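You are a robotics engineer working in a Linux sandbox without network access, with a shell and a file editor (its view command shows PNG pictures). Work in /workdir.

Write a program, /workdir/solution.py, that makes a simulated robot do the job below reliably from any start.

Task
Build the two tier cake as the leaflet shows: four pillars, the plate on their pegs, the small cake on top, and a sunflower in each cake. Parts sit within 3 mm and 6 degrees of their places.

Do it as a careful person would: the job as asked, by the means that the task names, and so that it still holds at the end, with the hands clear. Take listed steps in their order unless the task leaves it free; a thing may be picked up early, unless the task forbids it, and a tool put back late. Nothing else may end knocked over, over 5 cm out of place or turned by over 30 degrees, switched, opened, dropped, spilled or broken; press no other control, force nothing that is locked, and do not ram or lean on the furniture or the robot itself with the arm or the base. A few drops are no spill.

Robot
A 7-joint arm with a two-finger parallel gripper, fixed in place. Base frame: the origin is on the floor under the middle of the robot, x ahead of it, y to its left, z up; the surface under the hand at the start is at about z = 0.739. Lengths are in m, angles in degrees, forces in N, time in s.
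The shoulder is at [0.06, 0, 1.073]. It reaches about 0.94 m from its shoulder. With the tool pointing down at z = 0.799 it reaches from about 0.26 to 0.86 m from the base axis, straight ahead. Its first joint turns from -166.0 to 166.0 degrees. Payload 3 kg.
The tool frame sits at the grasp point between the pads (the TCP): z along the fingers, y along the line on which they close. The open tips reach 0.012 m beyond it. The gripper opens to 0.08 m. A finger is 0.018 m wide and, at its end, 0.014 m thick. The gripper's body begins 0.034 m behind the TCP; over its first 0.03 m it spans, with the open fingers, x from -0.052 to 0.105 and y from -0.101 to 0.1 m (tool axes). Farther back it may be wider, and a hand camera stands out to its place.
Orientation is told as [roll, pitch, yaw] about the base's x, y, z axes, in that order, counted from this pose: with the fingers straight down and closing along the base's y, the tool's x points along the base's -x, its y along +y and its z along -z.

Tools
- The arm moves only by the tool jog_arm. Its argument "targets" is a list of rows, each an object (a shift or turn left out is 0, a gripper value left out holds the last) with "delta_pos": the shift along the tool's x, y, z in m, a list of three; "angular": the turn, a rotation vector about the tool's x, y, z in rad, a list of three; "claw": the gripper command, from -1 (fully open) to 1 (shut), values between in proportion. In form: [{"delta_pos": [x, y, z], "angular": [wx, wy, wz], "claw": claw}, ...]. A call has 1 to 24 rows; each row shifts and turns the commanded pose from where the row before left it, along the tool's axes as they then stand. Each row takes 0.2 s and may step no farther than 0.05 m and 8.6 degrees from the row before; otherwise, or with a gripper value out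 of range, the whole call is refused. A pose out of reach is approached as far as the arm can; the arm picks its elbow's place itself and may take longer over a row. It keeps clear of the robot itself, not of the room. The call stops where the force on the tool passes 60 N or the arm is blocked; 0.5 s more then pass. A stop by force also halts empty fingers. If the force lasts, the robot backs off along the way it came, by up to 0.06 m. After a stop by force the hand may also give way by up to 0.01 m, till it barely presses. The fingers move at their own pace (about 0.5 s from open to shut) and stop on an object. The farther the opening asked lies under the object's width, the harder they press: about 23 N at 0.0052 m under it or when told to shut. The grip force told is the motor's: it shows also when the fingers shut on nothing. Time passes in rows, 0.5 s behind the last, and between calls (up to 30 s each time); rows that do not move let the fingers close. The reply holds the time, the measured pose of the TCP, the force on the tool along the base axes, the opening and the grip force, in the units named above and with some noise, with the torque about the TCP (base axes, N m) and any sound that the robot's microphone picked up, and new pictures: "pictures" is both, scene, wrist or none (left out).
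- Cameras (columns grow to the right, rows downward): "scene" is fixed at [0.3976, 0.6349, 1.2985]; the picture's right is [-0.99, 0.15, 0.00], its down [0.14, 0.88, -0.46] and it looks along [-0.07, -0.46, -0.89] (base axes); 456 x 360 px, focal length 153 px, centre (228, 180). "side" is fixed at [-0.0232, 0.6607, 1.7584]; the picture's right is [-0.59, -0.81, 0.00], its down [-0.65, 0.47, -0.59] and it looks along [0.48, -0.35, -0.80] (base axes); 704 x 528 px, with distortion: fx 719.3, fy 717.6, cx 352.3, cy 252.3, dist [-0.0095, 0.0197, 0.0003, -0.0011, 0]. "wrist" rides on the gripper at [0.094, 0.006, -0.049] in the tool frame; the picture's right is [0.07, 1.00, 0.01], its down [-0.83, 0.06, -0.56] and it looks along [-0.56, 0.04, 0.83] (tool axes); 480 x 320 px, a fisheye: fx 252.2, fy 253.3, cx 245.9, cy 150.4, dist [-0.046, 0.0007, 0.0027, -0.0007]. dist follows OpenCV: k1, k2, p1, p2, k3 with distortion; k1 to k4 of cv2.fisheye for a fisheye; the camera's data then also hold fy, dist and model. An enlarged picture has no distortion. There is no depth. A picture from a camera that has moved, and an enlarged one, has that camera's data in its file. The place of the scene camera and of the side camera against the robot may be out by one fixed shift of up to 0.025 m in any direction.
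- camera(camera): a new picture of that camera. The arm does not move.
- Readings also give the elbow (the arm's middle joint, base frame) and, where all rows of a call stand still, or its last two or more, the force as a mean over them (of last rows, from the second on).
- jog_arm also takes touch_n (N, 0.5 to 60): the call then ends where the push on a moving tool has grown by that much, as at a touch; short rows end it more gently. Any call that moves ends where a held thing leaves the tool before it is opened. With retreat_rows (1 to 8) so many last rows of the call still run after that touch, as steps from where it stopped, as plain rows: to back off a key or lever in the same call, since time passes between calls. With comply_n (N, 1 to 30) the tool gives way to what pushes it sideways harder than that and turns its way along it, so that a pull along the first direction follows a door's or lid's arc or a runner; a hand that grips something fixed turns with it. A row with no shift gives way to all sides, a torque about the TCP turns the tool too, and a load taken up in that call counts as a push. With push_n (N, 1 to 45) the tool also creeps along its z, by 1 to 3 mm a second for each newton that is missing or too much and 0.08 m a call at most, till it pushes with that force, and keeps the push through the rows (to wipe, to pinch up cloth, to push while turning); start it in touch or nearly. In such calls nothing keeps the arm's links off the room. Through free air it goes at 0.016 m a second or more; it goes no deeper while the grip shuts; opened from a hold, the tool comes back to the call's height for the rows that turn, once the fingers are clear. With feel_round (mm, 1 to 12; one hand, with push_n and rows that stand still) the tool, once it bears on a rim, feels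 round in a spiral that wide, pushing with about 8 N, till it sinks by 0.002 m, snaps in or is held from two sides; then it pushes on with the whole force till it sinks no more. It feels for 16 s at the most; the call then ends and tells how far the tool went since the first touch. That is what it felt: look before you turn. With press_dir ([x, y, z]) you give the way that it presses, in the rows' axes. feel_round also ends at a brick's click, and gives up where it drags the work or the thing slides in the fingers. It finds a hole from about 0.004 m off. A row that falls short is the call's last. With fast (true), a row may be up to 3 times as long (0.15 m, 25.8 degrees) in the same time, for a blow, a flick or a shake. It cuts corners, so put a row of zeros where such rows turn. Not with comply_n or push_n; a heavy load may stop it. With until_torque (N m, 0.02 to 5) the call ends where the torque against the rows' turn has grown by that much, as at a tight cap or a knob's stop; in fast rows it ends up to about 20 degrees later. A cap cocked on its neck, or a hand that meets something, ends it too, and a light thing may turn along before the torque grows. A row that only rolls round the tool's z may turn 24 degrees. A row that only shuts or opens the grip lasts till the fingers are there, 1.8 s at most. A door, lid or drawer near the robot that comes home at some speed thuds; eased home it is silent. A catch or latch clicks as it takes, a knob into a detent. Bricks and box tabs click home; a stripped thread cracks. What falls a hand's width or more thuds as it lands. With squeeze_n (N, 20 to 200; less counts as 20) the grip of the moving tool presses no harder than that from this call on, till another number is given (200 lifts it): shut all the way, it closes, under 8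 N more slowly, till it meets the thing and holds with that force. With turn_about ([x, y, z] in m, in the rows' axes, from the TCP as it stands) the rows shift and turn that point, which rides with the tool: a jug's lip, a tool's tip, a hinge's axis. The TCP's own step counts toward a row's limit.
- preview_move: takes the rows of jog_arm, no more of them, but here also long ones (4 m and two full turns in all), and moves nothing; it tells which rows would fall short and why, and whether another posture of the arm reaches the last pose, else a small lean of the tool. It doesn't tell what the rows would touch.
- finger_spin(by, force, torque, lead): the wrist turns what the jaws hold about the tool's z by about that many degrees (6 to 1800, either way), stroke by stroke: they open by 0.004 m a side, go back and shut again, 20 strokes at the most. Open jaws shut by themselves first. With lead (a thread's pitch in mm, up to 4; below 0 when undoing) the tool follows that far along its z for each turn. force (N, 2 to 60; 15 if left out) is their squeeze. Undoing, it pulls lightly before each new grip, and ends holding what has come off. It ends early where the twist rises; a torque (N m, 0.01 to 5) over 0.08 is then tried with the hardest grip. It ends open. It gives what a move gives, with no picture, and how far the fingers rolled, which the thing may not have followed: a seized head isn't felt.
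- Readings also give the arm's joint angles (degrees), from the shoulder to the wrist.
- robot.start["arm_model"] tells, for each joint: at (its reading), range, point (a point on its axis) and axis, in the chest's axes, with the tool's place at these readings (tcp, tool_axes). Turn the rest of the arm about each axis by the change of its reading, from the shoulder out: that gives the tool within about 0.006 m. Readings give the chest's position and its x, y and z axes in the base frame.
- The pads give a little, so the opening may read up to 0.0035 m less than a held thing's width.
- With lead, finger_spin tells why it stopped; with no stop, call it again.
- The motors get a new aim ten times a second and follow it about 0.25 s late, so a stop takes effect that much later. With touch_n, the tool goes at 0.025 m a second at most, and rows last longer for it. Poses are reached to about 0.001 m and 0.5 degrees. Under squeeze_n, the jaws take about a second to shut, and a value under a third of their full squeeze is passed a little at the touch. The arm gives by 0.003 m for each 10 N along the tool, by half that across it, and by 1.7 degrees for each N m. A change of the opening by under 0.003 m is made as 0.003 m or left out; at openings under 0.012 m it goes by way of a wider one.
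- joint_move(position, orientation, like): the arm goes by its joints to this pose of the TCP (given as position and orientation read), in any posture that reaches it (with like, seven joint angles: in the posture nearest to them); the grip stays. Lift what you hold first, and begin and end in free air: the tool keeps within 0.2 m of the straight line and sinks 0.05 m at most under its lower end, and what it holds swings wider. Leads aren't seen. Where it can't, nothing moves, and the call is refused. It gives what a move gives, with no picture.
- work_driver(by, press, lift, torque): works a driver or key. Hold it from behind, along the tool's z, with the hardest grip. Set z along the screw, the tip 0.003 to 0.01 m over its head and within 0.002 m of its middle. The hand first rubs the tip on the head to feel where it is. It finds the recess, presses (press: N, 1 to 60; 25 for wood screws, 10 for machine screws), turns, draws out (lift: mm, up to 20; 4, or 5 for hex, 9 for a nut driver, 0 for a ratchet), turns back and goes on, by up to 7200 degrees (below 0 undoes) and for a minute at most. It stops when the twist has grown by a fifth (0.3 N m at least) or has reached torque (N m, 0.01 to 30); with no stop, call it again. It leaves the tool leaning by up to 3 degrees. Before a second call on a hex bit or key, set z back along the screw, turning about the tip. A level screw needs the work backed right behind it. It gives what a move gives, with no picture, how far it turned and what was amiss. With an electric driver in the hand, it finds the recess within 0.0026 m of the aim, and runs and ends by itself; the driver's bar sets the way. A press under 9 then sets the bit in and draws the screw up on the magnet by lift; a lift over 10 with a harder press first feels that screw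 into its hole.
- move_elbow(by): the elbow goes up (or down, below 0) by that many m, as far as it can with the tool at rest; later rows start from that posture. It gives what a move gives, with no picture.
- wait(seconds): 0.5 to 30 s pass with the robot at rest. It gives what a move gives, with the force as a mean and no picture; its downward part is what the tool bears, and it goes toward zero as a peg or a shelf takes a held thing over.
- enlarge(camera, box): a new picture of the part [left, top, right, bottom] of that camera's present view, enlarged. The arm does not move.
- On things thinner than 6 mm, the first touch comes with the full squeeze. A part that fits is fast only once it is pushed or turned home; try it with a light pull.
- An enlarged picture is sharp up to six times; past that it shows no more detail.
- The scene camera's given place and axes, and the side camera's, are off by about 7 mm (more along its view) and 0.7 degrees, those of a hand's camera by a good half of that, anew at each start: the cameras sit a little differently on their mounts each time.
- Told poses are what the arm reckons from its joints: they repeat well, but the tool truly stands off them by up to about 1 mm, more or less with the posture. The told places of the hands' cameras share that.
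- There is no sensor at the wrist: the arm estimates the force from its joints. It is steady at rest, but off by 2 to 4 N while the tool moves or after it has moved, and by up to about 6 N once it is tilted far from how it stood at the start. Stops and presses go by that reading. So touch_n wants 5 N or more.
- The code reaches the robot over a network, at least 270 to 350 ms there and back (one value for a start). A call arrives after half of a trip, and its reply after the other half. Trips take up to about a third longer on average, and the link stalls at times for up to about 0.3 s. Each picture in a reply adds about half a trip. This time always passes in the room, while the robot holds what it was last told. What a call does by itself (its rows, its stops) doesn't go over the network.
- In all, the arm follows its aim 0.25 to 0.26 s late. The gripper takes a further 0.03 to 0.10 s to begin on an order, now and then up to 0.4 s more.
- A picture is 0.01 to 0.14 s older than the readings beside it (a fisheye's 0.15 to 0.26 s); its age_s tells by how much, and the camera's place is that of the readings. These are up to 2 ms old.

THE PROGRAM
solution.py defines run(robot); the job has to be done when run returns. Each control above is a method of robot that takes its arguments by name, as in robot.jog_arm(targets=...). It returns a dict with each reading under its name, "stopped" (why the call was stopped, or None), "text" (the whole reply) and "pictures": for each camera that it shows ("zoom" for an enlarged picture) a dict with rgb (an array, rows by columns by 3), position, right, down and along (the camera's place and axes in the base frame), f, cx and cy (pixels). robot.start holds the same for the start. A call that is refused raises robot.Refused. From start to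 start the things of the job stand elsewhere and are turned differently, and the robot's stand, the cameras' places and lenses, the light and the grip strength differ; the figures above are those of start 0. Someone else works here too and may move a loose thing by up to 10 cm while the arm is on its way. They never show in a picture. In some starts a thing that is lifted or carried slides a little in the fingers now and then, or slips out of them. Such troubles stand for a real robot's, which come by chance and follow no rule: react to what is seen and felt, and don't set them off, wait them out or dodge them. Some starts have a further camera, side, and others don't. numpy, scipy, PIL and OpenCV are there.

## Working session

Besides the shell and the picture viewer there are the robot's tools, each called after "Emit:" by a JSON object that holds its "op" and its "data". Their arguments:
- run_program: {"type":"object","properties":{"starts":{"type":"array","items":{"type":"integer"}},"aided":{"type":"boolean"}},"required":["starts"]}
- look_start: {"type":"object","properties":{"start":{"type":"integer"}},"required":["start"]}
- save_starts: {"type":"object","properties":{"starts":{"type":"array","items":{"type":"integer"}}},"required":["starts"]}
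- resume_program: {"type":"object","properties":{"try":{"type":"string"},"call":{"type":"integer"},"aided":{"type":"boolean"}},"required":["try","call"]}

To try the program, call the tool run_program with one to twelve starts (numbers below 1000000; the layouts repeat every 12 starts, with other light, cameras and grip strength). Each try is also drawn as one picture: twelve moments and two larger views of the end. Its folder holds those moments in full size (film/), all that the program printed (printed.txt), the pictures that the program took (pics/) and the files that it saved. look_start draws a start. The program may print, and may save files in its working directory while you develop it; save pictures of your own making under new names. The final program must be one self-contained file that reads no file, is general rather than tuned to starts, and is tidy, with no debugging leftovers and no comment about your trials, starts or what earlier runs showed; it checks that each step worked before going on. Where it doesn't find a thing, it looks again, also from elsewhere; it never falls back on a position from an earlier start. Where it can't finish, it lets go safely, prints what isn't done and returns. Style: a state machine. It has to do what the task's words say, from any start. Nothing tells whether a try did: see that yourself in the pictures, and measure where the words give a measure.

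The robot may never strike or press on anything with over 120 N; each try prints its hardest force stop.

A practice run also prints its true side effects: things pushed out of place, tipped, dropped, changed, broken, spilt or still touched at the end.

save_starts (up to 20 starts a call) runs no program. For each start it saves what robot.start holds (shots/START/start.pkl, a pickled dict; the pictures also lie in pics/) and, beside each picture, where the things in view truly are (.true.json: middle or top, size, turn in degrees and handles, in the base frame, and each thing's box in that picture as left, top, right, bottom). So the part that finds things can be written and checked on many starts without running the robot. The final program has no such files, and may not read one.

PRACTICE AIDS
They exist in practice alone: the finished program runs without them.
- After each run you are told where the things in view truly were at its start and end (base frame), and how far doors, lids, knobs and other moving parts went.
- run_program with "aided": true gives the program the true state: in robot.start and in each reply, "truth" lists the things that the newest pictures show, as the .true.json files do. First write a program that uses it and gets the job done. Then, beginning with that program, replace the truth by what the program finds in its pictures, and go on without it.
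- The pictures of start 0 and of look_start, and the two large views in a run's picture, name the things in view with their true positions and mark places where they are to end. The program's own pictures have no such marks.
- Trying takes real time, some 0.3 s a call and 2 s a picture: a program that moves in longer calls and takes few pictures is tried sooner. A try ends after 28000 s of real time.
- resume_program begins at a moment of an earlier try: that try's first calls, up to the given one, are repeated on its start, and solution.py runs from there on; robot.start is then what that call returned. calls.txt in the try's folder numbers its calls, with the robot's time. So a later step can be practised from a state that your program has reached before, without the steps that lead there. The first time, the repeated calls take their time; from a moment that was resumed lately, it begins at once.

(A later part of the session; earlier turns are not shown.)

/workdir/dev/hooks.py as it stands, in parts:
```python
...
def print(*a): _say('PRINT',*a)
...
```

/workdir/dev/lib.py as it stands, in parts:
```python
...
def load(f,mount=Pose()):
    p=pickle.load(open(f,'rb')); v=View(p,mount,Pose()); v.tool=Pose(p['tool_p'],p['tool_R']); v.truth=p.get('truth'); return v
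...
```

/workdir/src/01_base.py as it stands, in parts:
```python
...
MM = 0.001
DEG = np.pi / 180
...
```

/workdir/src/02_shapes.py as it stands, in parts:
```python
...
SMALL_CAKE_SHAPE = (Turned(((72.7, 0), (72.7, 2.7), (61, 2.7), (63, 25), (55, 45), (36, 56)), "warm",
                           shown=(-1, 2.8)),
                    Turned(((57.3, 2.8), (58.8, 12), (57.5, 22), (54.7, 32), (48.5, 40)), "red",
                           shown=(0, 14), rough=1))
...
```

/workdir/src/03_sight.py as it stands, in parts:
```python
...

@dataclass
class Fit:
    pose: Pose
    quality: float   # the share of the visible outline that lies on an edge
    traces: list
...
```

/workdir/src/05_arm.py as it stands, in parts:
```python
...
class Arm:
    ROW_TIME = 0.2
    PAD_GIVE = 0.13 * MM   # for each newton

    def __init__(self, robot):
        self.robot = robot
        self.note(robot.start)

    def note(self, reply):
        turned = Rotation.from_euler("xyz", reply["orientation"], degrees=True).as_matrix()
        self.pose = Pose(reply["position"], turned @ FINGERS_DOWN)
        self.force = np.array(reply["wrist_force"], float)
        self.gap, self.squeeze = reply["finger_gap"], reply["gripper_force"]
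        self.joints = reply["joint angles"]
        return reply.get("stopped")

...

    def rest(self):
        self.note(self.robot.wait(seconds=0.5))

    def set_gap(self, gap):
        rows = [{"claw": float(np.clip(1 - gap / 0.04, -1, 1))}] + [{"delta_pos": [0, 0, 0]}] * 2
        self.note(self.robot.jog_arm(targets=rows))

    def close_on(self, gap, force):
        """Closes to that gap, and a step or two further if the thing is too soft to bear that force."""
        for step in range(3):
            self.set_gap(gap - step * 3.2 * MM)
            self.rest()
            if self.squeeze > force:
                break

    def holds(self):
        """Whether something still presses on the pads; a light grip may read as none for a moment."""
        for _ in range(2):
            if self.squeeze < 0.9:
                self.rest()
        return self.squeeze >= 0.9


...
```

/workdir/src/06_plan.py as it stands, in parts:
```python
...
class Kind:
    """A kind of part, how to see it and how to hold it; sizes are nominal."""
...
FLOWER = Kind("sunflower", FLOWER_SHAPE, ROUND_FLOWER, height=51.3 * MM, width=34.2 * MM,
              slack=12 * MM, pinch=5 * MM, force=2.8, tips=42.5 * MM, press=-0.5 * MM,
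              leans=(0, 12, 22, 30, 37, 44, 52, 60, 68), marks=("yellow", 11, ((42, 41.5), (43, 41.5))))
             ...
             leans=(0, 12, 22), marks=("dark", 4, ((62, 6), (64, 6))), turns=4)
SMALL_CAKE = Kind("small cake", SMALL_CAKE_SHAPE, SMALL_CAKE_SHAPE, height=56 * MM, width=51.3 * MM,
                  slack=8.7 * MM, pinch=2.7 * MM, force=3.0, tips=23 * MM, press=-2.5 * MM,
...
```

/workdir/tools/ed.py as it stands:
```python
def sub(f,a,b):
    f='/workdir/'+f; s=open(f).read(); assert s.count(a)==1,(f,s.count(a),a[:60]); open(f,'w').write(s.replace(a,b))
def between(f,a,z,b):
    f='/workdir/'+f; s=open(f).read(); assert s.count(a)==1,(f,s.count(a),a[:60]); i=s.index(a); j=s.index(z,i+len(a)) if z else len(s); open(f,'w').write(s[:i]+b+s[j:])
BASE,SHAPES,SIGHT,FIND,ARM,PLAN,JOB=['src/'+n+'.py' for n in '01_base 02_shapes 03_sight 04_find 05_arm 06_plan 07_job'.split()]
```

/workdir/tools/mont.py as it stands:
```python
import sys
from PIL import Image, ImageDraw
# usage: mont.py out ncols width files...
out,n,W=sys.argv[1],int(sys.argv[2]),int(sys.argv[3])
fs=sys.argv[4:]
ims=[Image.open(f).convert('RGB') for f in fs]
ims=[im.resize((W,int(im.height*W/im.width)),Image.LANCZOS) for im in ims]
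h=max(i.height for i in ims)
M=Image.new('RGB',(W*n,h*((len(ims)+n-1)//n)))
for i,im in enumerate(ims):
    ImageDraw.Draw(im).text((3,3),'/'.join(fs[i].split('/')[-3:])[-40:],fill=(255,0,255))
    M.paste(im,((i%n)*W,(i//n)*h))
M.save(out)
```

View /workdir/start0/pics/000_side.png

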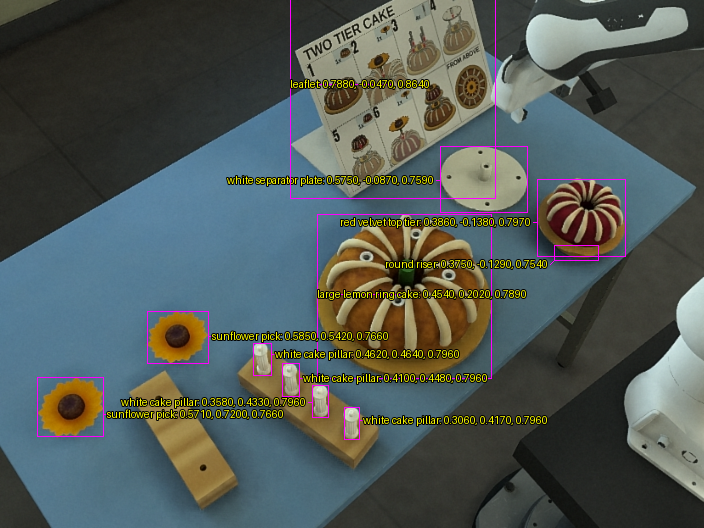

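```bash
cd /workdir && for r in runs/026_start*; do echo $r; grep ' Q ' $r/log.txt | cut -c8-200; done; ls runs/026_start0 runs/026_start0/film runs/026_start0/pics | head -70
```

```text
runs/026_start0
Q 20 23 y36  49.7:1.8 46.7:4.8 44.3:7.4 t3 [-1 -1  2] up 6.7 t2 [0 0 2]  20s 6.8 t2 [0 0 1] Fz -4.9 -1.1
Q 10 20 y35  45.7:16.6! t1 [ 0 -1  0] up 3.7 t10 [ -1  -1 -17] ! 20s 0.2 t0 [ -2   4 -30] Fz -1.0 -0.7
Q  0 20 y52  47.4:0.8 44.4:1.8 41.8:5.5 t1 [0 1 0] up 3.6 t5 [ 1  1 -5]  20s 3.6 t6 [ 1  1 -6] Fz -5.2 -0.1
Q 15 18 y54  48.5:0.8! 45.8:4.0 43.6:8.1 t1 [0 2 1] up 6.4 t1 [0 2 2]  20s 6.2 t1 [0 2 2] Fz -5.2 -0.9
Q 20 23 y56  45.7:14.5! t1 [-1  1  1] up 3.6 t9 [ 1 -1 -9]  20s 2.9 t14 [  2   0 -14] Fz -4.8 -0.7
Q 10 20 y58  47.9:1.1 42.9:2.2 42.7:4.9 t1 [-1  0  2] up 5.1 t3 [0 0 1]  20s 4.2 t4 [1 1 1] Fz -4.5 0.3
Q  0 20 y60  47.4:3.5! t0 [-2  1 -1] up 0.1 t0 [ -1  -1 -30]  20s 0.1 t0 [ -1  -1 -30] Fz 1.0 -1.1
runs/026_start1
Q 20 23 y32  48.7:3.4 46.2:3.3! 43.6:6.5 t3 [-1 -1  1] up 6.2 t3 [-2 -1  2]  20s 6.2 t3 [-2 -2  1] Fz -1.5 -0.6
Q 10 20 y37  47.8:0.6! 44.2:3.3 42.4:5.8 t1 [ 1 -1  1] up 5.5 t0 [ 1 -1  1]  20s 5.1 t0 [ 1 -1  0] Fz -2.5 -1.3
Q  0 20 y32  47.1:0.1! 45.9:14.1 t0 [ 1  0 -1] up 14.4 t1 [ 1 -2  0]  20s 15.9 t1 [ 0 -1  0] Fz -1.3 -2.9
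Q STUCK
runs/026_start2
Q 20 23 y33  49.0:0.8! 45.6:2.5 42.9:5.9 t2 [0 1 2] up 5.9 t2 [0 0 2]  20s 5.3 t2 [0 0 2] Fz -1.2 -1.6
Q 10 20 y33  47.7:1.5! 45.1:2.3 41.8:4.0 t1 [0 1 1] up 4.1 t1 [0 2 2]  20s 3.7 t1 [0 2 1] Fz -2.8 -1.0
Q  0 20 y29  46.7:1.1! 44.1:1.9 41.1:5.8 t0 [0 1 1] up 4.8 t1 [1 1 0]  20s 4.4 t1 [1 1 0] Fz -2.9 -1.8
Q 15 18 y28  48.5:1.6! 45.1:3.5! 43.1:6.0 t2 [1 2 1] up 6.7 t3 [0 1 0]  20s 5.1 t3 [-1  1  1] Fz -3.0 -2.2
Q 20 23 y24  49.3:1.4 45.9:3.6 t2 [ 1 -1  1] up 3.4 t4 [-1 -1  0] ! 20s 3.1 t5 [-2 -1  0] Fz -3.3 -0.8
Q 10 20 y24  48.0:0.8 44.3:2.6! 41.8:2.2 t5 [0 1 3] up 2.5 t5 [-1  1  4]  20s 1.9 t5 [0 1 4] Fz -2.0 -2.0
Q  0 20 y89  46.7:0.1 43.9:0.0 40.8:0.1 t0 [0 0 1] up 0.1 t0 [  0   0 -30]  20s 0.1 t0 [  0   0 -30] Fz -3.1 -1.8
runs/026_start3
Q 20 23 y16  48.8:2.8! 46.1:7.3! t3 [-1 -1  1] up 0.1 t1 [  1  -2 -30]  20s 0.0 t0 [  1  -2 -30] Fz -0.3 1.1
Q 10 20 y18  47.7:0.0 44.5:0.9! 41.9:2.1! t1 [ 0 -1  1] up 2.6 t1 [ 0 -1  0]  20s 2.3 t1 [ 0 -1  1] Fz -2.1 -0.6
Q  0 20 y21  46.9:0.5 43.8:1.1! 43.5:27.2 t1 [-1 -1  0] up 27.9 t1 [-1 -2  0]  20s 29.2 t1 [ 0 -1  1] Fz -1.3 -3.7
Q STUCK
runs/026_start4
Q 20 23 y48  45.9:14.1 t1 [-1 -1  1] up 0.1 t0 [  0  -2 -14] LOST -0.4
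Q 10 20 y50  48.1:0.8 45.7:2.4 43.0:6.2 t0 [0 0 1] up 5.9 t1 [1 1 1]  20s 5.7 t1 [1 1 1] Fz -3.5 -1.2
Q  0 20 y50  47.3:1.1 44.5:3.3 42.8:6.4 t0 [1 2 1] up 5.4 t9 [ -1   2 -13]  20s 5.0 t12 [  0   2 -17] Fz -5.0 -0.8
Q 15 18 y54  48.1:1.0! 46.5:4.2 44.3:7.3 t1 [1 1 1] up 7.6 t2 [0 2 1]  20s 7.8 t2 [0 1 2] Fz -4.3 -1.6
Q 20 23 y53  49.1:2.3 46.8:3.9 t1 [0 1 2] up 0.1 t0 [  1  -3 -24] LOST -0.4
Q 10 20 y54  48.7:1.1! 45.2:3.2 t0 [0 1 0] up 5.8 t8 [ 1  1 -8]  20s 0.0 t0 [  1   3 -30] Fz -0.5 -0.8
Q  0 20 y51  46.9:0.8! 44.8:2.6 42.3:7.5 t1 [0 0 1] up 6.1 t6 [ 0  0 -6]  20s 6.3 t6 [ 0  0 -6] Fz -3.7 -1.5
runs/026_start6
Q 20 23 y89  49.0:2.7! 45.7:5.2! t3 [0 1 2] up 4.9 t3 [1 1 2]  20s 5.3 t3 [0 1 2] Fz -4.4 -0.5
Q 10 20 y86  47.9:1.2! 45.5:4.2 42.5:8.7 t1 [0 1 1] up 7.8 t1 [1 2 2]  20s 7.9 t1 [1 2 2] Fz -2.2 -0.2
Q  0 20 y82  45.7:3.4! 44.7:4.0! 41.9:8.2 t0 [ 0  0 -1] up 9.2 t0 [ 1  1 -1]  20s 8.3 t0 [ 1  1 -2] Fz -1.6 -0.4
Q 15 18 y80  48.4:3.3! 45.7:6.9 t3 [0 1 3] up 6.3 t4 [0 2 3]  20s 5.7 t4 [0 1 3] Fz -2.7 -0.1
Q 20 23 y78  49.0:4.0 t1 [0 0 1] up 3.4 t1 [0 0 1] ! 20s 3.7 t1 [0 0 1] Fz -2.5 -1.1
Q 10 20 y78  48.2:1.8 45.2:5.9 t1 [0 0 1] up 5.4 t1 [0 1 1]  20s 5.0 t1 [0 0 1] Fz -1.8 -0.6
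Q  0 20 y79  47.4:1.5 44.1:5.9 t0 [1 1 0] up 4.2 t2 [ 0  0 -2] ! 20s 4.9 t2 [ 0  0 -3] Fz -2.6 -0.9
runs/026_start7
Q 20 23 y79  48.4:2.0! 45.3:4.0! 43.6:5.0! t3 [ 2 -1  1] up 0.3 t1 [  2  -5 -16] LOST -1.2
Q 10 20 y77  47.9:0.0 44.1:1.6! 42.1:1.3! t2 [ 0 -1  0] up 2.0 t2 [-1 -2 -9]  20s 1.9 t9 [ -1  -2 -18] Fz -2.2 -1.2
Q  0 20 y76 BUMP 47.3:0.0 44.1:1.9! 41.8:3.6! t1 [ 0 -2 -2] up 0.0 t1 [  1  -1 -30] ! 20s 0.0 t1 [  1  -1 -30] Fz -0.2 -0.4
Q 15 18 y73  48.4:0.0 45.3:1.8! 42.4:2.3! t2 [ 0 -1  2] up 2.3 t2 [-1 -1  1]  20s 2.4 t1 [-1 -1  1] Fz -2.7 -1.0
Q 20 23 y70  49.3:0.3 45.6:2.0! 41.3:4.0! t3 [-1 -2  1] up 4.6 t3 [ 1 -2  0]  20s 3.9 t2 [ 0 -2  0] Fz -3.5 -0.8
Q 10 20 y74  47.9:0.0 45.3:0.4! 42.1:1.7! t1 [ 0 -1  0] up 0.1 t1 [ -3  -1 -30]  20s 0.1 t1 [ -2  -1 -29] Fz 0.7 -1.4
Q  0 20 y72  47.6:0.3 43.8:2.2 42.1:9.4! t4 [-1 -2 -1] up 10.6 t3 [ 0 -2 -3]  20s 11.8 t3 [ 0 -2 -2] Fz -2.6 -3.9
Q STUCK
runs/026_start0:
calls.txt
film
film.png
log.txt
pics
printed.txt
snap.pkl
solution.py
tape.pkl

runs/026_start0/film:
00_0s.png
01_18s.png
02_47s.png
03_65s.png
04_98s.png
05_109s.png
06_151s.png
07_170s.png
08_216s.png
09_265s.png
10_304s.png
11_358s.png

runs/026_start0/pics:
000_scene.json
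000_scene.png
000_side.json
000_side.png
000_wrist.json
000_wrist.png
001_wrist.json
001_wrist.png
003_wrist.json
003_wrist.png
004_wrist.json
004_wrist.png
018_wrist.json
018_wrist.png
021_wrist.json
021_wrist.png
024_wrist.json
024_wrist.png
025_wrist.json
025_wrist.png
031_wrist.json
031_wrist.png
032_wrist.json
032_wrist.png
042_wrist.json
042_wrist.png
047_wrist.json
047_wrist.png
050_wrist.json
050_wrist.png
051_wrist.json
051_wrist.png
057_wrist.json
057_wrist.png
058_wrist.json
058_wrist.png
071_wrist.json
071_wrist.png
073_wrist.json
073_wrist.png
076_wrist.json
076_wrist.png
077_wrist.json
077_wrist.png
```

```bash
cd /workdir && grep -n 'Q 0 20\|Q  0 20\|Q 15' runs/026_start0/log.txt | cut -c1-60; sed -n '/Q  0 20 y52/,/Q 15 18/p' runs/026_start0/log.txt | cut -c1-230; python tools/mont.py /tmp/a.png 3 480 runs/026_start0/pics/003_wrist.png runs/026_start0/pics/018_wrist.png runs/026_start0/pics/024_wrist.png runs/026_start0/film/02_47s.png runs/026_start0/film/07_170s.png runs/026_start0/film/08_216s.png
```

```text
59: 160.9 Q  0 20 y52  47.4:0.8 44.4:1.8 41.8:5.5 t1 [0 1 0]
78: 215.9 Q 15 18 y54  48.5:0.8! 45.8:4.0 43.6:8.1 t1 [0 2 1
127: 357.4 Q  0 20 y60  47.4:3.5! t0 [-2  1 -1] up 0.1 t0 [ 
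 160.9 Q  0 20 y52  47.4:0.8 44.4:1.8 41.8:5.5 t1 [0 1 0] up 3.6 t5 [ 1  1 -5]  20s 3.6 t6 [ 1  1 -6] Fz -5.2 -0.1
 163.5  #68 jog_ 3  [0.3989, -0.1026, 0.8609] [-0.2, -0.1, -22.6] F [0.5, 2.2, 0.1] gap 0.062 0.1   j-19,2
 164.9  #69 jog_ 3  [0.4071, -0.0888, 0.8557] [-14.8, 0.1, -23.2] F [0.5, -0.4, -0.8] gap 0.062 0.1   j-22,10
 168.8  #70 jog_ 15 {'touch_n': 7} [0.4017, -0.1035, 0.7985] [-15.1, 0.0, -22.7] F [0.5, 1.3, 0.2] gap 0.062 0.1   j-24,5
 170.5  #71 jog_ 4  [0.4002, -0.1031, 0.7973] [-15.1, 0.0, -22.7] F [0.5, 1.0, 0.2] gap 0.062 0.0   j-24,5
 173.4  #72 jog_ 3  [0.4001, -0.1023, 0.7976] [-15.1, 0.0, -22.7] F [0.0, 1.3, 1.8] gap 0.0465 14.4 stopped in row 3: the held thing left the tool; the commande  j-23,5
 174.7  #73 wait 0 {'seconds': 0.5} [0.4, -0.1024, 0.7978] [-15.1, 0.0, -22.7] F [-0.4, 0.4, 0.0] gap 0.0501 0.8   j-23,5
 176.7  #74 jog_ 3  [0.4, -0.1025, 0.7976] [-15.1, 0.0, -22.7] F [0.2, 1.0, -1.0] gap 0.0475 5.1   j-23,5
 178.1  #75 wait 0 {'seconds': 0.5} [0.3999, -0.1025, 0.7975] [-15.1, 0.0, -22.7] F [0.4, 1.2, -0.9] gap 0.0473 4.0   j-24,5
 179.7  #76 jog_ 3  [0.3998, -0.1026, 0.7974] [-14.9, 0.0, -22.7] F [0.0, 0.7, -1.0] gap 0.0458 10.2   j-24,5
 181.1  #77 wait 0 {'seconds': 0.5} [0.3998, -0.1025, 0.7974] [-14.9, 0.0, -22.7] F [0.6, 0.7, -1.1] gap 0.045 8.1   j-24,5
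 183.7  #79 jog_ 6  [0.4015, -0.1029, 0.8283] [-15.1, -0.1, -22.8] F [-0.2, 1.2, -5.5] gap 0.0447 6.4   j-24,7
 183.7     true red velvet top tier [0.387, -0.136, 0.829] yaw 123.0 tilt 1 [0.797, 0.86]
 205.1  #81 wait 0 {'seconds': 20} [0.4015, -0.1028, 0.8282] [-15.1, -0.1, -22.8] F [-0.1, 1.3, -5.2] gap 0.0447 6.2   j-24,7
 210.0  #84 jog_ 15  [0.401, -0.1029, 0.7995] [-15.1, -0.1, -22.8] F [-0.3, 0.1, -2.5] gap 0.0446 6.1   j-23,5
 210.0     true red velvet top tier [0.387, -0.136, 0.8] yaw 123.0 tilt 1 [0.769, 0.831]
 211.7  #85 jog_ 3  [0.4011, -0.1029, 0.7991] [-15.1, -0.1, -22.8] F [-0.6, 0.4, 0.3] gap 0.0616 0.1   j-23,5
 213.0  #86 wait 0 {'seconds': 0.5} [0.401, -0.1029, 0.7991] [-15.1, -0.1, -22.8] F [-0.6, 0.4, 0.3] gap 0.0616 0.1   j-23,5
 215.9  #87 jog_ 10  [0.4076, -0.0887, 0.8557] [-15.1, -0.2, -22.8] F [1.0, 1.7, -0.9] gap 0.0616 0.1   j-21,9
 215.9 Q 15 18 y54  48.5:0.8! 45.8:4.0 43.6:8.1 t1 [0 2 1] up 6.4 t1 [0 2 2]  20s 6.2 t1 [0 2 2] Fz -5.2 -0.9
```

View /tmp/a.png

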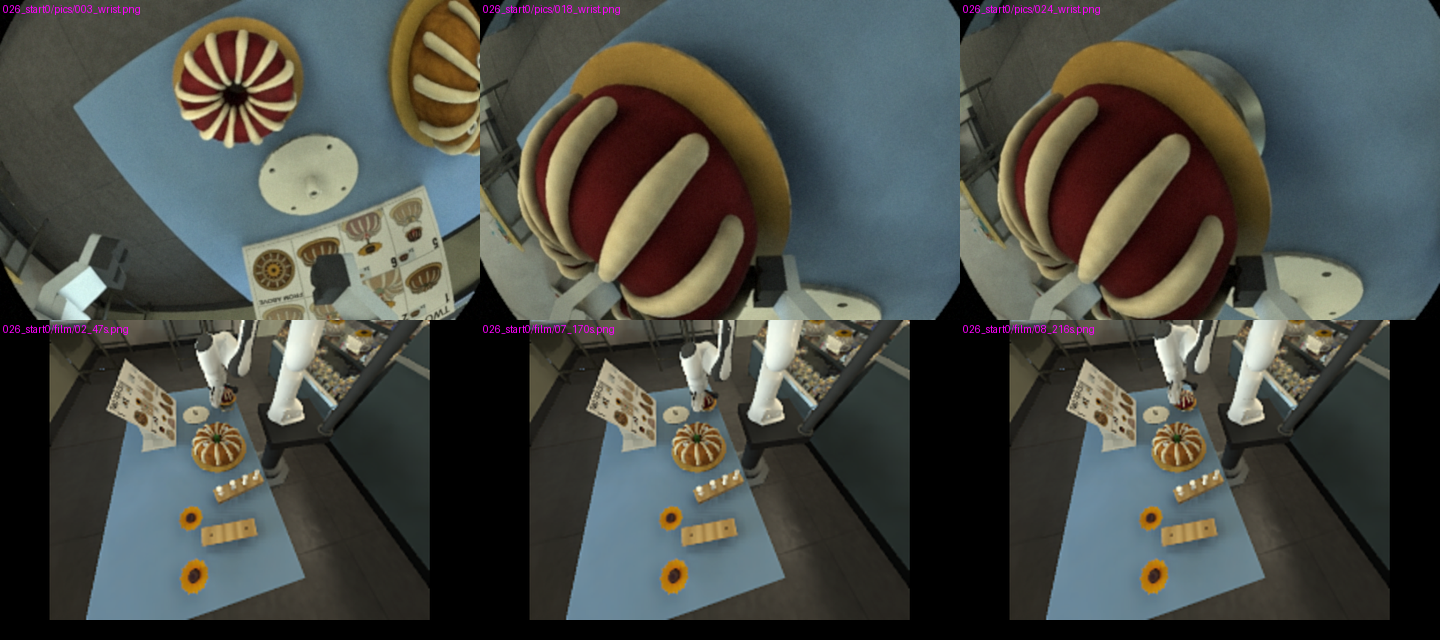

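```bash
cd /workdir && python - <<'E'
exec(open('tools/ed.py').read())
between(ARM,'    def close_on(self, gap, force):','    def holds(self):','''    def close_on(self, gap, force):
        """Closes to that gap, and a step or two further if the thing is too soft to bear that force."""
        for steps_left in (2, 1, 0):
            self.set_gap(gap)
            lack = force - min(self.rest(), self.rest())
            if lack < 0.2 * force or not steps_left:
                break
            step = min(self.JAW_STEP, 0.85 * MM * lack)
            if step < self.JAW_STEP:
                self.set_gap(gap + self.JAW_STEP)
            gap -= step

''')
sub(ARM,'''    def rest(self):
        self.note(self.robot.wait(seconds=0.5))
''','''    def rest(self):
        """Stands still for a moment; returns the grip force."""
        self.note(self.robot.wait(seconds=0.5))
        return self.squeeze
''')
sub(ARM,'''    PAD_GIVE = 0.13 * MM   # for each newton
''','''    PAD_GIVE = 0.13 * MM   # for each newton
    JAW_STEP = 3.2 * MM    # the jaws make no smaller move
''')
between(PLAN,'SMALL_CAKE = Kind(','\n\n\n@dataclass','''SMALL_CAKE = Kind("small cake", SMALL_CAKE_SHAPE, SMALL_CAKE_SHAPE, height=56 * MM, width=49.6 * MM,
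                  slack=9.8 * MM, pinch=1.5 * MM, force=6.0, tips=18 * MM, press=-8 * MM,
                  aside=36.8 * MM, roll=15 * DEG, marks=("white", 12, ((30, 55), (38, 53), (46, 48))), turns=12)''')
sub(PLAN,'pinch=5 * MM, force=2.8,','pinch=5 * MM, force=3.5,')
E
./mr 020_start2 299
```

```text
(no output)
```

Emit:
{"op": "resume_program", "data": {"try": "020_start2", "call": 299, "aided": true}}

```text
start 2: the program ran to its end; ended at 571 s after 39 calls; force stops 0; side effects: tc upper is still touched; picture: runs/027_start2/film.png
truly, at the start (base frame, m): large lemon ring cake middle [0.326, 0.396, 0.785], turned -67.0 degrees; white cake pillar middle [0.163, 0.547, 0.792], turned 34.0 degrees; white cake pillar middle [0.21, 0.573, 0.792], turned -147.0 degrees; white cake pillar middle [0.256, 0.6, 0.792], turned -168.0 degrees; white cake pillar middle [0.303, 0.626, 0.792], turned 162.0 degrees; sunflower pick middle [-0.034, 0.696, 0.762], turned 100.0 degrees; white separator plate middle [0.664, 0.132, 0.755], turned -113.0 degrees; red velvet top tier middle [0.47, 0.007, 0.793], turned -146.0 degrees; sunflower pick middle [0.07, 0.779, 0.762], turned 13.0 degrees; flower block middle [0.095, 0.652, 0.755], turned -52.0 degrees; pillar block middle [0.233, 0.587, 0.755], turned -60.0 degrees
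truly, at the end (base frame, m): large lemon ring cake middle [0.326, 0.396, 0.785], turned -67.0 degrees; white cake pillar middle [0.35, 0.456, 0.85], turned 12.0 degrees; white cake pillar middle [0.266, 0.421, 0.85], turned -154.0 degrees; white cake pillar middle [0.386, 0.372, 0.85], turned 162.0 degrees; white cake pillar middle [0.302, 0.337, 0.85], turned 140.0 degrees; sunflower pick middle [0.326, 0.397, 0.825], turned 60.0 degrees; white separator plate middle [0.325, 0.397, 0.913], turned -67.0 degrees; red velvet top tier middle [0.324, 0.398, 0.959], turned -102.0 degrees; sunflower pick middle [0.07, 0.779, 0.762], turned 13.0 degrees; pillar block middle [0.233, 0.587, 0.755], turned -61.0 degrees; flower block middle [0.095, 0.652, 0.755], turned -52.0 degrees; leaflet middle [0.716, 0.464, 0.867], turned -51.0 degrees
```

```bash
cd /workdir && cut -c1-200 runs/027_start2/log.txt
```

```text
 511.6  #1 wait 0 {'seconds': 0.5} [0.4076, -0.0958, 0.9655] [0.1, -0.1, -15.3] F [-1.4, -1.3, -1.6] gap 0.0372 0.0   j-8,-7
 511.6 STATE pick small cake on the plate call 2
 514.2  #4 jog_ 3  [0.4076, -0.0958, 0.9655] [0.1, -0.1, -15.3] F [-1.5, -1.2, -1.7] gap 0.0603 0.0   j-8,-7
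 516.9  #5 jog_ 9  [0.4631, 0.0629, 0.8625] [-14.5, 0.3, 8.9] F [-1.1, -1.9, -1.8] gap 0.0603 0.1   j0,10
 518.3  #6 wait 0 {'seconds': 0.5} [0.4631, 0.0626, 0.8627] [-14.5, 0.3, 8.9] F [-0.9, -1.9, -1.9] gap 0.0603 0.0   j0,10
 518.3   fit1 pick q 0.89 p [471.51   7.   763.73] tilt [0.3  0.35] hd 24.0 72.7:0.94/110 57.3:0.77/80 moved [-0.2   0.41 -0.03]
 522.7  #8 jog_ 15 {'touch_n': 9} [0.4661, 0.0428, 0.7932] [-14.5, 0.3, 8.9] F [-1.3, -1.9, -1.0] gap 0.0603 0.1   j0,4
 524.3  #9 jog_ 4  [0.4661, 0.0437, 0.7943] [-14.5, 0.3, 8.9] F [-1.6, -2.1, -1.6] gap 0.0603 0.1   j0,4
 526.3  #10 jog_ 3  [0.4661, 0.0436, 0.7944] [-14.5, 0.2, 9.2] F [-1.3, -1.9, -1.3] gap 0.0499 3.5   j0,4
 526.3     true red velvet top tier [0.473, 0.007, 0.793] yaw -143.0 tilt 1 [0.763, 0.824]
 527.6  #11 wait 0 {'seconds': 0.5} [0.4661, 0.0436, 0.7945] [-14.5, 0.2, 9.2] F [-1.5, -1.6, -1.3] gap 0.0489 2.1   j0,4
 528.9  #12 wait 0 {'seconds': 0.5} [0.466, 0.0436, 0.7944] [-14.4, 0.2, 9.2] F [-1.5, -1.7, -1.2] gap 0.0489 1.5   j0,4
 530.4  #13 jog_ 3  [0.466, 0.0436, 0.7945] [-14.4, 0.2, 9.2] F [-1.4, -1.8, -1.3] gap 0.0468 5.6   j0,4
 531.7  #14 wait 0 {'seconds': 0.5} [0.466, 0.0436, 0.7944] [-14.4, 0.2, 9.2] F [-1.4, -2.1, -1.3] gap 0.0465 3.3   j0,4
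 533.1  #15 wait 0 {'seconds': 0.5} [0.466, 0.0436, 0.7944] [-14.4, 0.2, 9.2] F [-1.3, -1.9, -1.2] gap 0.0463 3.1   j0,4
 534.5  #16 jog_ 3  [0.4661, 0.0437, 0.7945] [-14.4, 0.2, 9.2] F [-0.9, -1.6, -1.1] gap 0.0497 0.2   j0,4
 536.0  #17 jog_ 3  [0.4659, 0.0434, 0.7943] [-14.6, 0.1, 9.1] F [-1.1, -1.7, -1.3] gap 0.045 12.8   j0,4
 537.4  #18 wait 0 {'seconds': 0.5} [0.4659, 0.0434, 0.7942] [-14.5, 0.2, 9.1] F [-1.3, -1.8, -1.2] gap 0.0442 6.6   j0,4
 538.7  #19 wait 0 {'seconds': 0.5} [0.4659, 0.0434, 0.7942] [-14.5, 0.2, 9.1] F [-1.2, -1.9, -1.3] gap 0.0442 6.4   j0,4
 541.4  #20 jog_ 9  [0.466, 0.0445, 0.8443] [-14.4, 0.2, 9.1] F [-1.6, -0.7, -2.2] gap 0.0439 5.5   j-1,8
 541.4     true red velvet top tier [0.472, 0.008, 0.843] yaw -143.0 tilt 2 [0.811, 0.876]
 541.4 STATE carry small cake on the plate call 20
 542.7  #21 wait 0 {'seconds': 0.5} [0.4658, 0.0443, 0.8444] [-14.4, 0.2, 9.1] F [-1.7, -1.1, -2.5] gap 0.0439 5.9   j-1,8
 542.7   held [ -0.26 -30.61  38.3 ] axis [ -2.85 -13.8 ] tcp in part [ 9.22 37.01 29.1 ] err 0.20 fit8 sq 0.149 q 0.95 6/7
 549.6  #24 jog_ 24  [0.3493, 0.4152, 1.0469] [-14.1, -2.5, 50.9] F [-0.9, -2.1, -3.7] gap 0.0439 4.9   j25,33
 549.6     true red velvet top tier [0.378, 0.392, 1.046] yaw -103.0 tilt 2 [1.014, 1.077]
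 549.6     true pillar block [0.233, 0.587, 0.755] yaw -61.0 tilt 0 [0.736, 0.775]
 549.6     true leaflet [0.716, 0.464, 0.867] yaw -51.0 tilt 0 [0.736, 0.998]
 550.8  #25 jog_ 2  [0.3454, 0.4194, 1.0496] [-13.9, -2.5, 51.4] F [-2.1, -2.0, -3.6] gap 0.0439 5.3   j25,33
 550.8     true red velvet top tier [0.374, 0.396, 1.048] yaw -103.0 tilt 2 [1.017, 1.08]
 552.7  #26 join 0  [0.3453, 0.4196, 1.0492] [-14.0, -2.5, 51.4] F [-0.1, -1.8, -3.1] gap 0.0439 5.3   j54,5
 554.1  #27 wait 0 {'seconds': 0.5} [0.3453, 0.4196, 1.0493] [-13.9, -2.5, 51.4] F [-0.2, -1.7, -3.1] gap 0.0439 5.9   j54,5
 554.1     true white cake pillar [0.35, 0.456, 0.85] yaw 12.0 tilt 0 [0.8, 0.9]
 554.1     true white cake pillar [0.266, 0.42, 0.85] yaw -154.0 tilt 0 [0.8, 0.9]
 554.1   fit9 check_cake q 0.92 p [326.06 395.91 833.4 ] tilt [-0.   -0.01] hd 66.9 78.4:0.85/139 4.25:0.94/73 3.9:0.87/33 moved [-0.84 -0.64 -0.09]
 556.9  #29 jog_ 7  [0.2943, 0.4191, 1.0018] [-13.9, -2.9, 50.4] F [-1.2, -0.1, -1.4] gap 0.0439 5.2   j56,8
 556.9     true red velvet top tier [0.322, 0.395, 1.0] yaw -104.0 tilt 2 [0.968, 1.032]
 556.9     true flower block [0.095, 0.652, 0.755] yaw -52.0 tilt 0 [0.736, 0.775]
 558.2  #30 wait 0 {'seconds': 0.5} [0.2945, 0.4191, 1.0018] [-13.8, -2.9, 50.4] F [-1.2, 0.0, -1.4] gap 0.0439 5.5   j56,8
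 558.2   held [  3.14 -30.97  38.79] axis [ -6.12 -13.37] tcp in part [ 9.67 37.13 29.95] err 0.23 fit16 sq 0.150 q 0.96 6/7
 558.2 STATE insert small cake on the plate call 31
 560.8  #32 jog_ 5  [0.2955, 0.4198, 0.969] [-13.7, -6.2, 52.3] F [-1.2, -1.7, -2.2] gap 0.0439 5.2   j55,8
 560.8     true red velvet top tier [0.324, 0.396, 0.967] yaw -103.0 tilt 1 [0.937, 0.997]
 562.2  #33 wait 0 {'seconds': 0.5} [0.2954, 0.4198, 0.9692] [-13.7, -6.2, 52.3] F [-1.1, -1.7, -2.4] gap 0.0439 5.2   j55,8
 562.2   held [  4.09 -31.04  38.72] axis [ -6.75 -12.93] tcp in part [ 9.79 36.92 30.26] err 0.20 fit23 sq 0.151 q 0.96 6/7
 564.4  #35 jog_ 3  [0.2956, 0.42, 0.9644] [-13.1, -6.7, 52.2] F [-1.0, -1.1, -2.9] gap 0.0439 4.9   j55,8
 564.4     true red velvet top tier [0.324, 0.396, 0.962] yaw -104.0 tilt 0 [0.932, 0.991]
 566.6  #36 jog_ 24 {'touch_n': 7} [0.2955, 0.4201, 0.9575] [-13.2, -6.7, 52.7] F [-1.7, -0.9, 0.1] gap 0.0437 3.8 stopped in row 8: the held thing left the tool; the commande  j55,8
 566.6     true red velvet top tier [0.324, 0.398, 0.96] yaw -102.0 tilt 6 [0.92, 1.0]
 568.9  #37 jog_ 20 {'touch_n': 7} [0.2956, 0.4203, 0.955] [-13.4, -6.7, 52.1] F [-1.0, -2.0, -0.3] gap 0.0437 4.2 stopped in row 7: the force on the tool changed by as much a  j54,8
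 570.2  #38 wait 0 {'seconds': 0.5} [0.2957, 0.4202, 0.9548] [-13.3, -6.7, 52.6] F [-0.7, -2.8, -1.9] gap 0.0437 3.7   j54,8
 570.2   held [  2.33 -33.18  31.35] axis [-7.12 -4.68] tcp in part [ 8.63 33.83 27.97] err 0.19 fit29 sq 0.148 q 0.96 5/7
 570.2 PRINT insert: the small cake does not go home
 570.2 PRINT not done: small cake on the plate, sunflower in the small cake
```

```bash
cd /workdir && ls runs/027_start2/pics runs/027_start2/film | head -50; ls runs/020_start2/pics | tail -30; python - <<'E'
import json
for t in json.load(open('/workdir/shots/2/pics/000_scene.true.json'))[:20] if isinstance(json.load(open('/workdir/shots/2/pics/000_scene.true.json')),list) else json.load(open('/workdir/shots/2/pics/000_scene.true.json')).items(): print(t)
E
```

```text
runs/027_start2/film:
00_510s.png
01_510s.png
02_537s.png
03_537s.png
04_537s.png
05_537s.png
06_567s.png
07_567s.png
08_567s.png
09_567s.png
10_571s.png
11_571s.png

runs/027_start2/pics:
344_zoom.json
344_zoom.png
346_wrist.json
346_wrist.png
351_zoom.json
351_zoom.png
367_wrist.json
367_wrist.png
373_zoom.json
373_zoom.png
376_wrist.json
376_wrist.png
379_wrist.json
379_wrist.png
385_wrist.json
385_wrist.png
312_wrist.json
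312_wrist.png
316_wrist.json
316_wrist.png
320_zoom.json
320_zoom.png
324_wrist.json
324_wrist.png
327_wrist.json
327_wrist.png
334_zoom.json
334_zoom.png
337_zoom.json
337_zoom.png
340_zoom.json
340_zoom.png
344_zoom.json
344_zoom.png
350_zoom.json
350_zoom.png
354_wrist.json
354_wrist.png
357_wrist.json
357_wrist.png
363_zoom.json
363_zoom.png
367_wrist.json
367_wrist.png
370_wrist.json
370_wrist.png
('time_s', 0.0)
('things', [{'name': 'large lemon ring cake', 'centre': [0.326, 0.396, 0.785], 'size': [0.283, 0.283, 0.097], 'yaw': -67.0, 'tilt': 0, 'foot_top_z': [0.736, 0.833], 'box': [187, 169, 263, 245]}, {'name': 'white cake pillar', 'centre': [0.163, 0.547, 0.792], 'size': [0.02, 0.02, 0.1], 'yaw': 34.0, 'tilt': 0, 'foot_top_z': [0.742, 0.842], 'box': [285, 201, 296, 210]}, {'name': 'white cake pillar', 'centre': [0.21, 0.573, 0.792], 'size': [0.02, 0.02, 0.1], 'yaw': -147.0, 'tilt': 0, 'foot_top_z': [0.742, 0.842], 'box': [280, 216, 292, 225]}, {'name': 'white cake pillar', 'centre': [0.256, 0.6, 0.792], 'size': [0.02, 0.02, 0.1], 'yaw': -168.0, 'tilt': 0, 'foot_top_z': [0.742, 0.842], 'box': [276, 233, 287, 240]}, {'name': 'white cake pillar', 'centre': [0.303, 0.626, 0.792], 'size': [0.02, 0.02, 0.1], 'yaw': 162.0, 'tilt': 0, 'foot_top_z': [0.742, 0.842], 'box': [271, 249, 282, 258]}, {'name': 'sunflower pick', 'centre': [-0.034, 0.696, 0.762], 'size': [0.088, 0.084, 0.053], 'yaw': 100.0, 'tilt': 0, 'foot_top_z': [0.736, 0.788], 'box': [346, 191, 372, 217]}, {'name': 'white separator plate', 'centre': [0.664, 0.132, 0.755], 'size': [0.16, 0.16, 0.038], 'yaw': -113.0, 'tilt': 0, 'foot_top_z': [0.736, 0.774], 'box': [88, 187, 132, 230]}, {'name': 'red velvet top tier', 'centre': [0.47, 0.007, 0.793], 'size': [0.148, 0.148, 0.058], 'yaw': -146.0, 'tilt': 0, 'foot_top_z':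 [0.764, 0.822], 'box': [113, 133, 153, 169]}, {'name': 'sunflower pick', 'centre': [0.07, 0.779, 0.762], 'size': [0.088, 0.084, 0.053], 'yaw': 13.0, 'tilt': 0, 'foot_top_z': [0.736, 0.788], 'box': [344, 229, 372, 258]}, {'name': 'flower block', 'centre': [0.095, 0.652, 0.755], 'size': [0.058, 0.195, 0.039], 'yaw': -52.0, 'tilt': 0, 'foot_top_z': [0.736, 0.775], 'box': [308, 189, 334, 249]}, {'name': 'pillar block', 'centre': [0.233, 0.587, 0.755], 'size': [0.058, 0.214, 0.039], 'yaw': -60.0, 'tilt': 0, 'foot_top_z': [0.736, 0.775], 'box': [262, 197, 297, 264]}])
```

```bash
cd /workdir && P=runs/027_start2/pics; python tools/mont.py /tmp/a.png 3 500 $P/351_zoom.png $P/373_zoom.png runs/020_start2/pics/334_zoom.png $P/379_wrist.png $P/385_wrist.png runs/020_start2/pics/312_wrist.png
```

```text
(no output)
```

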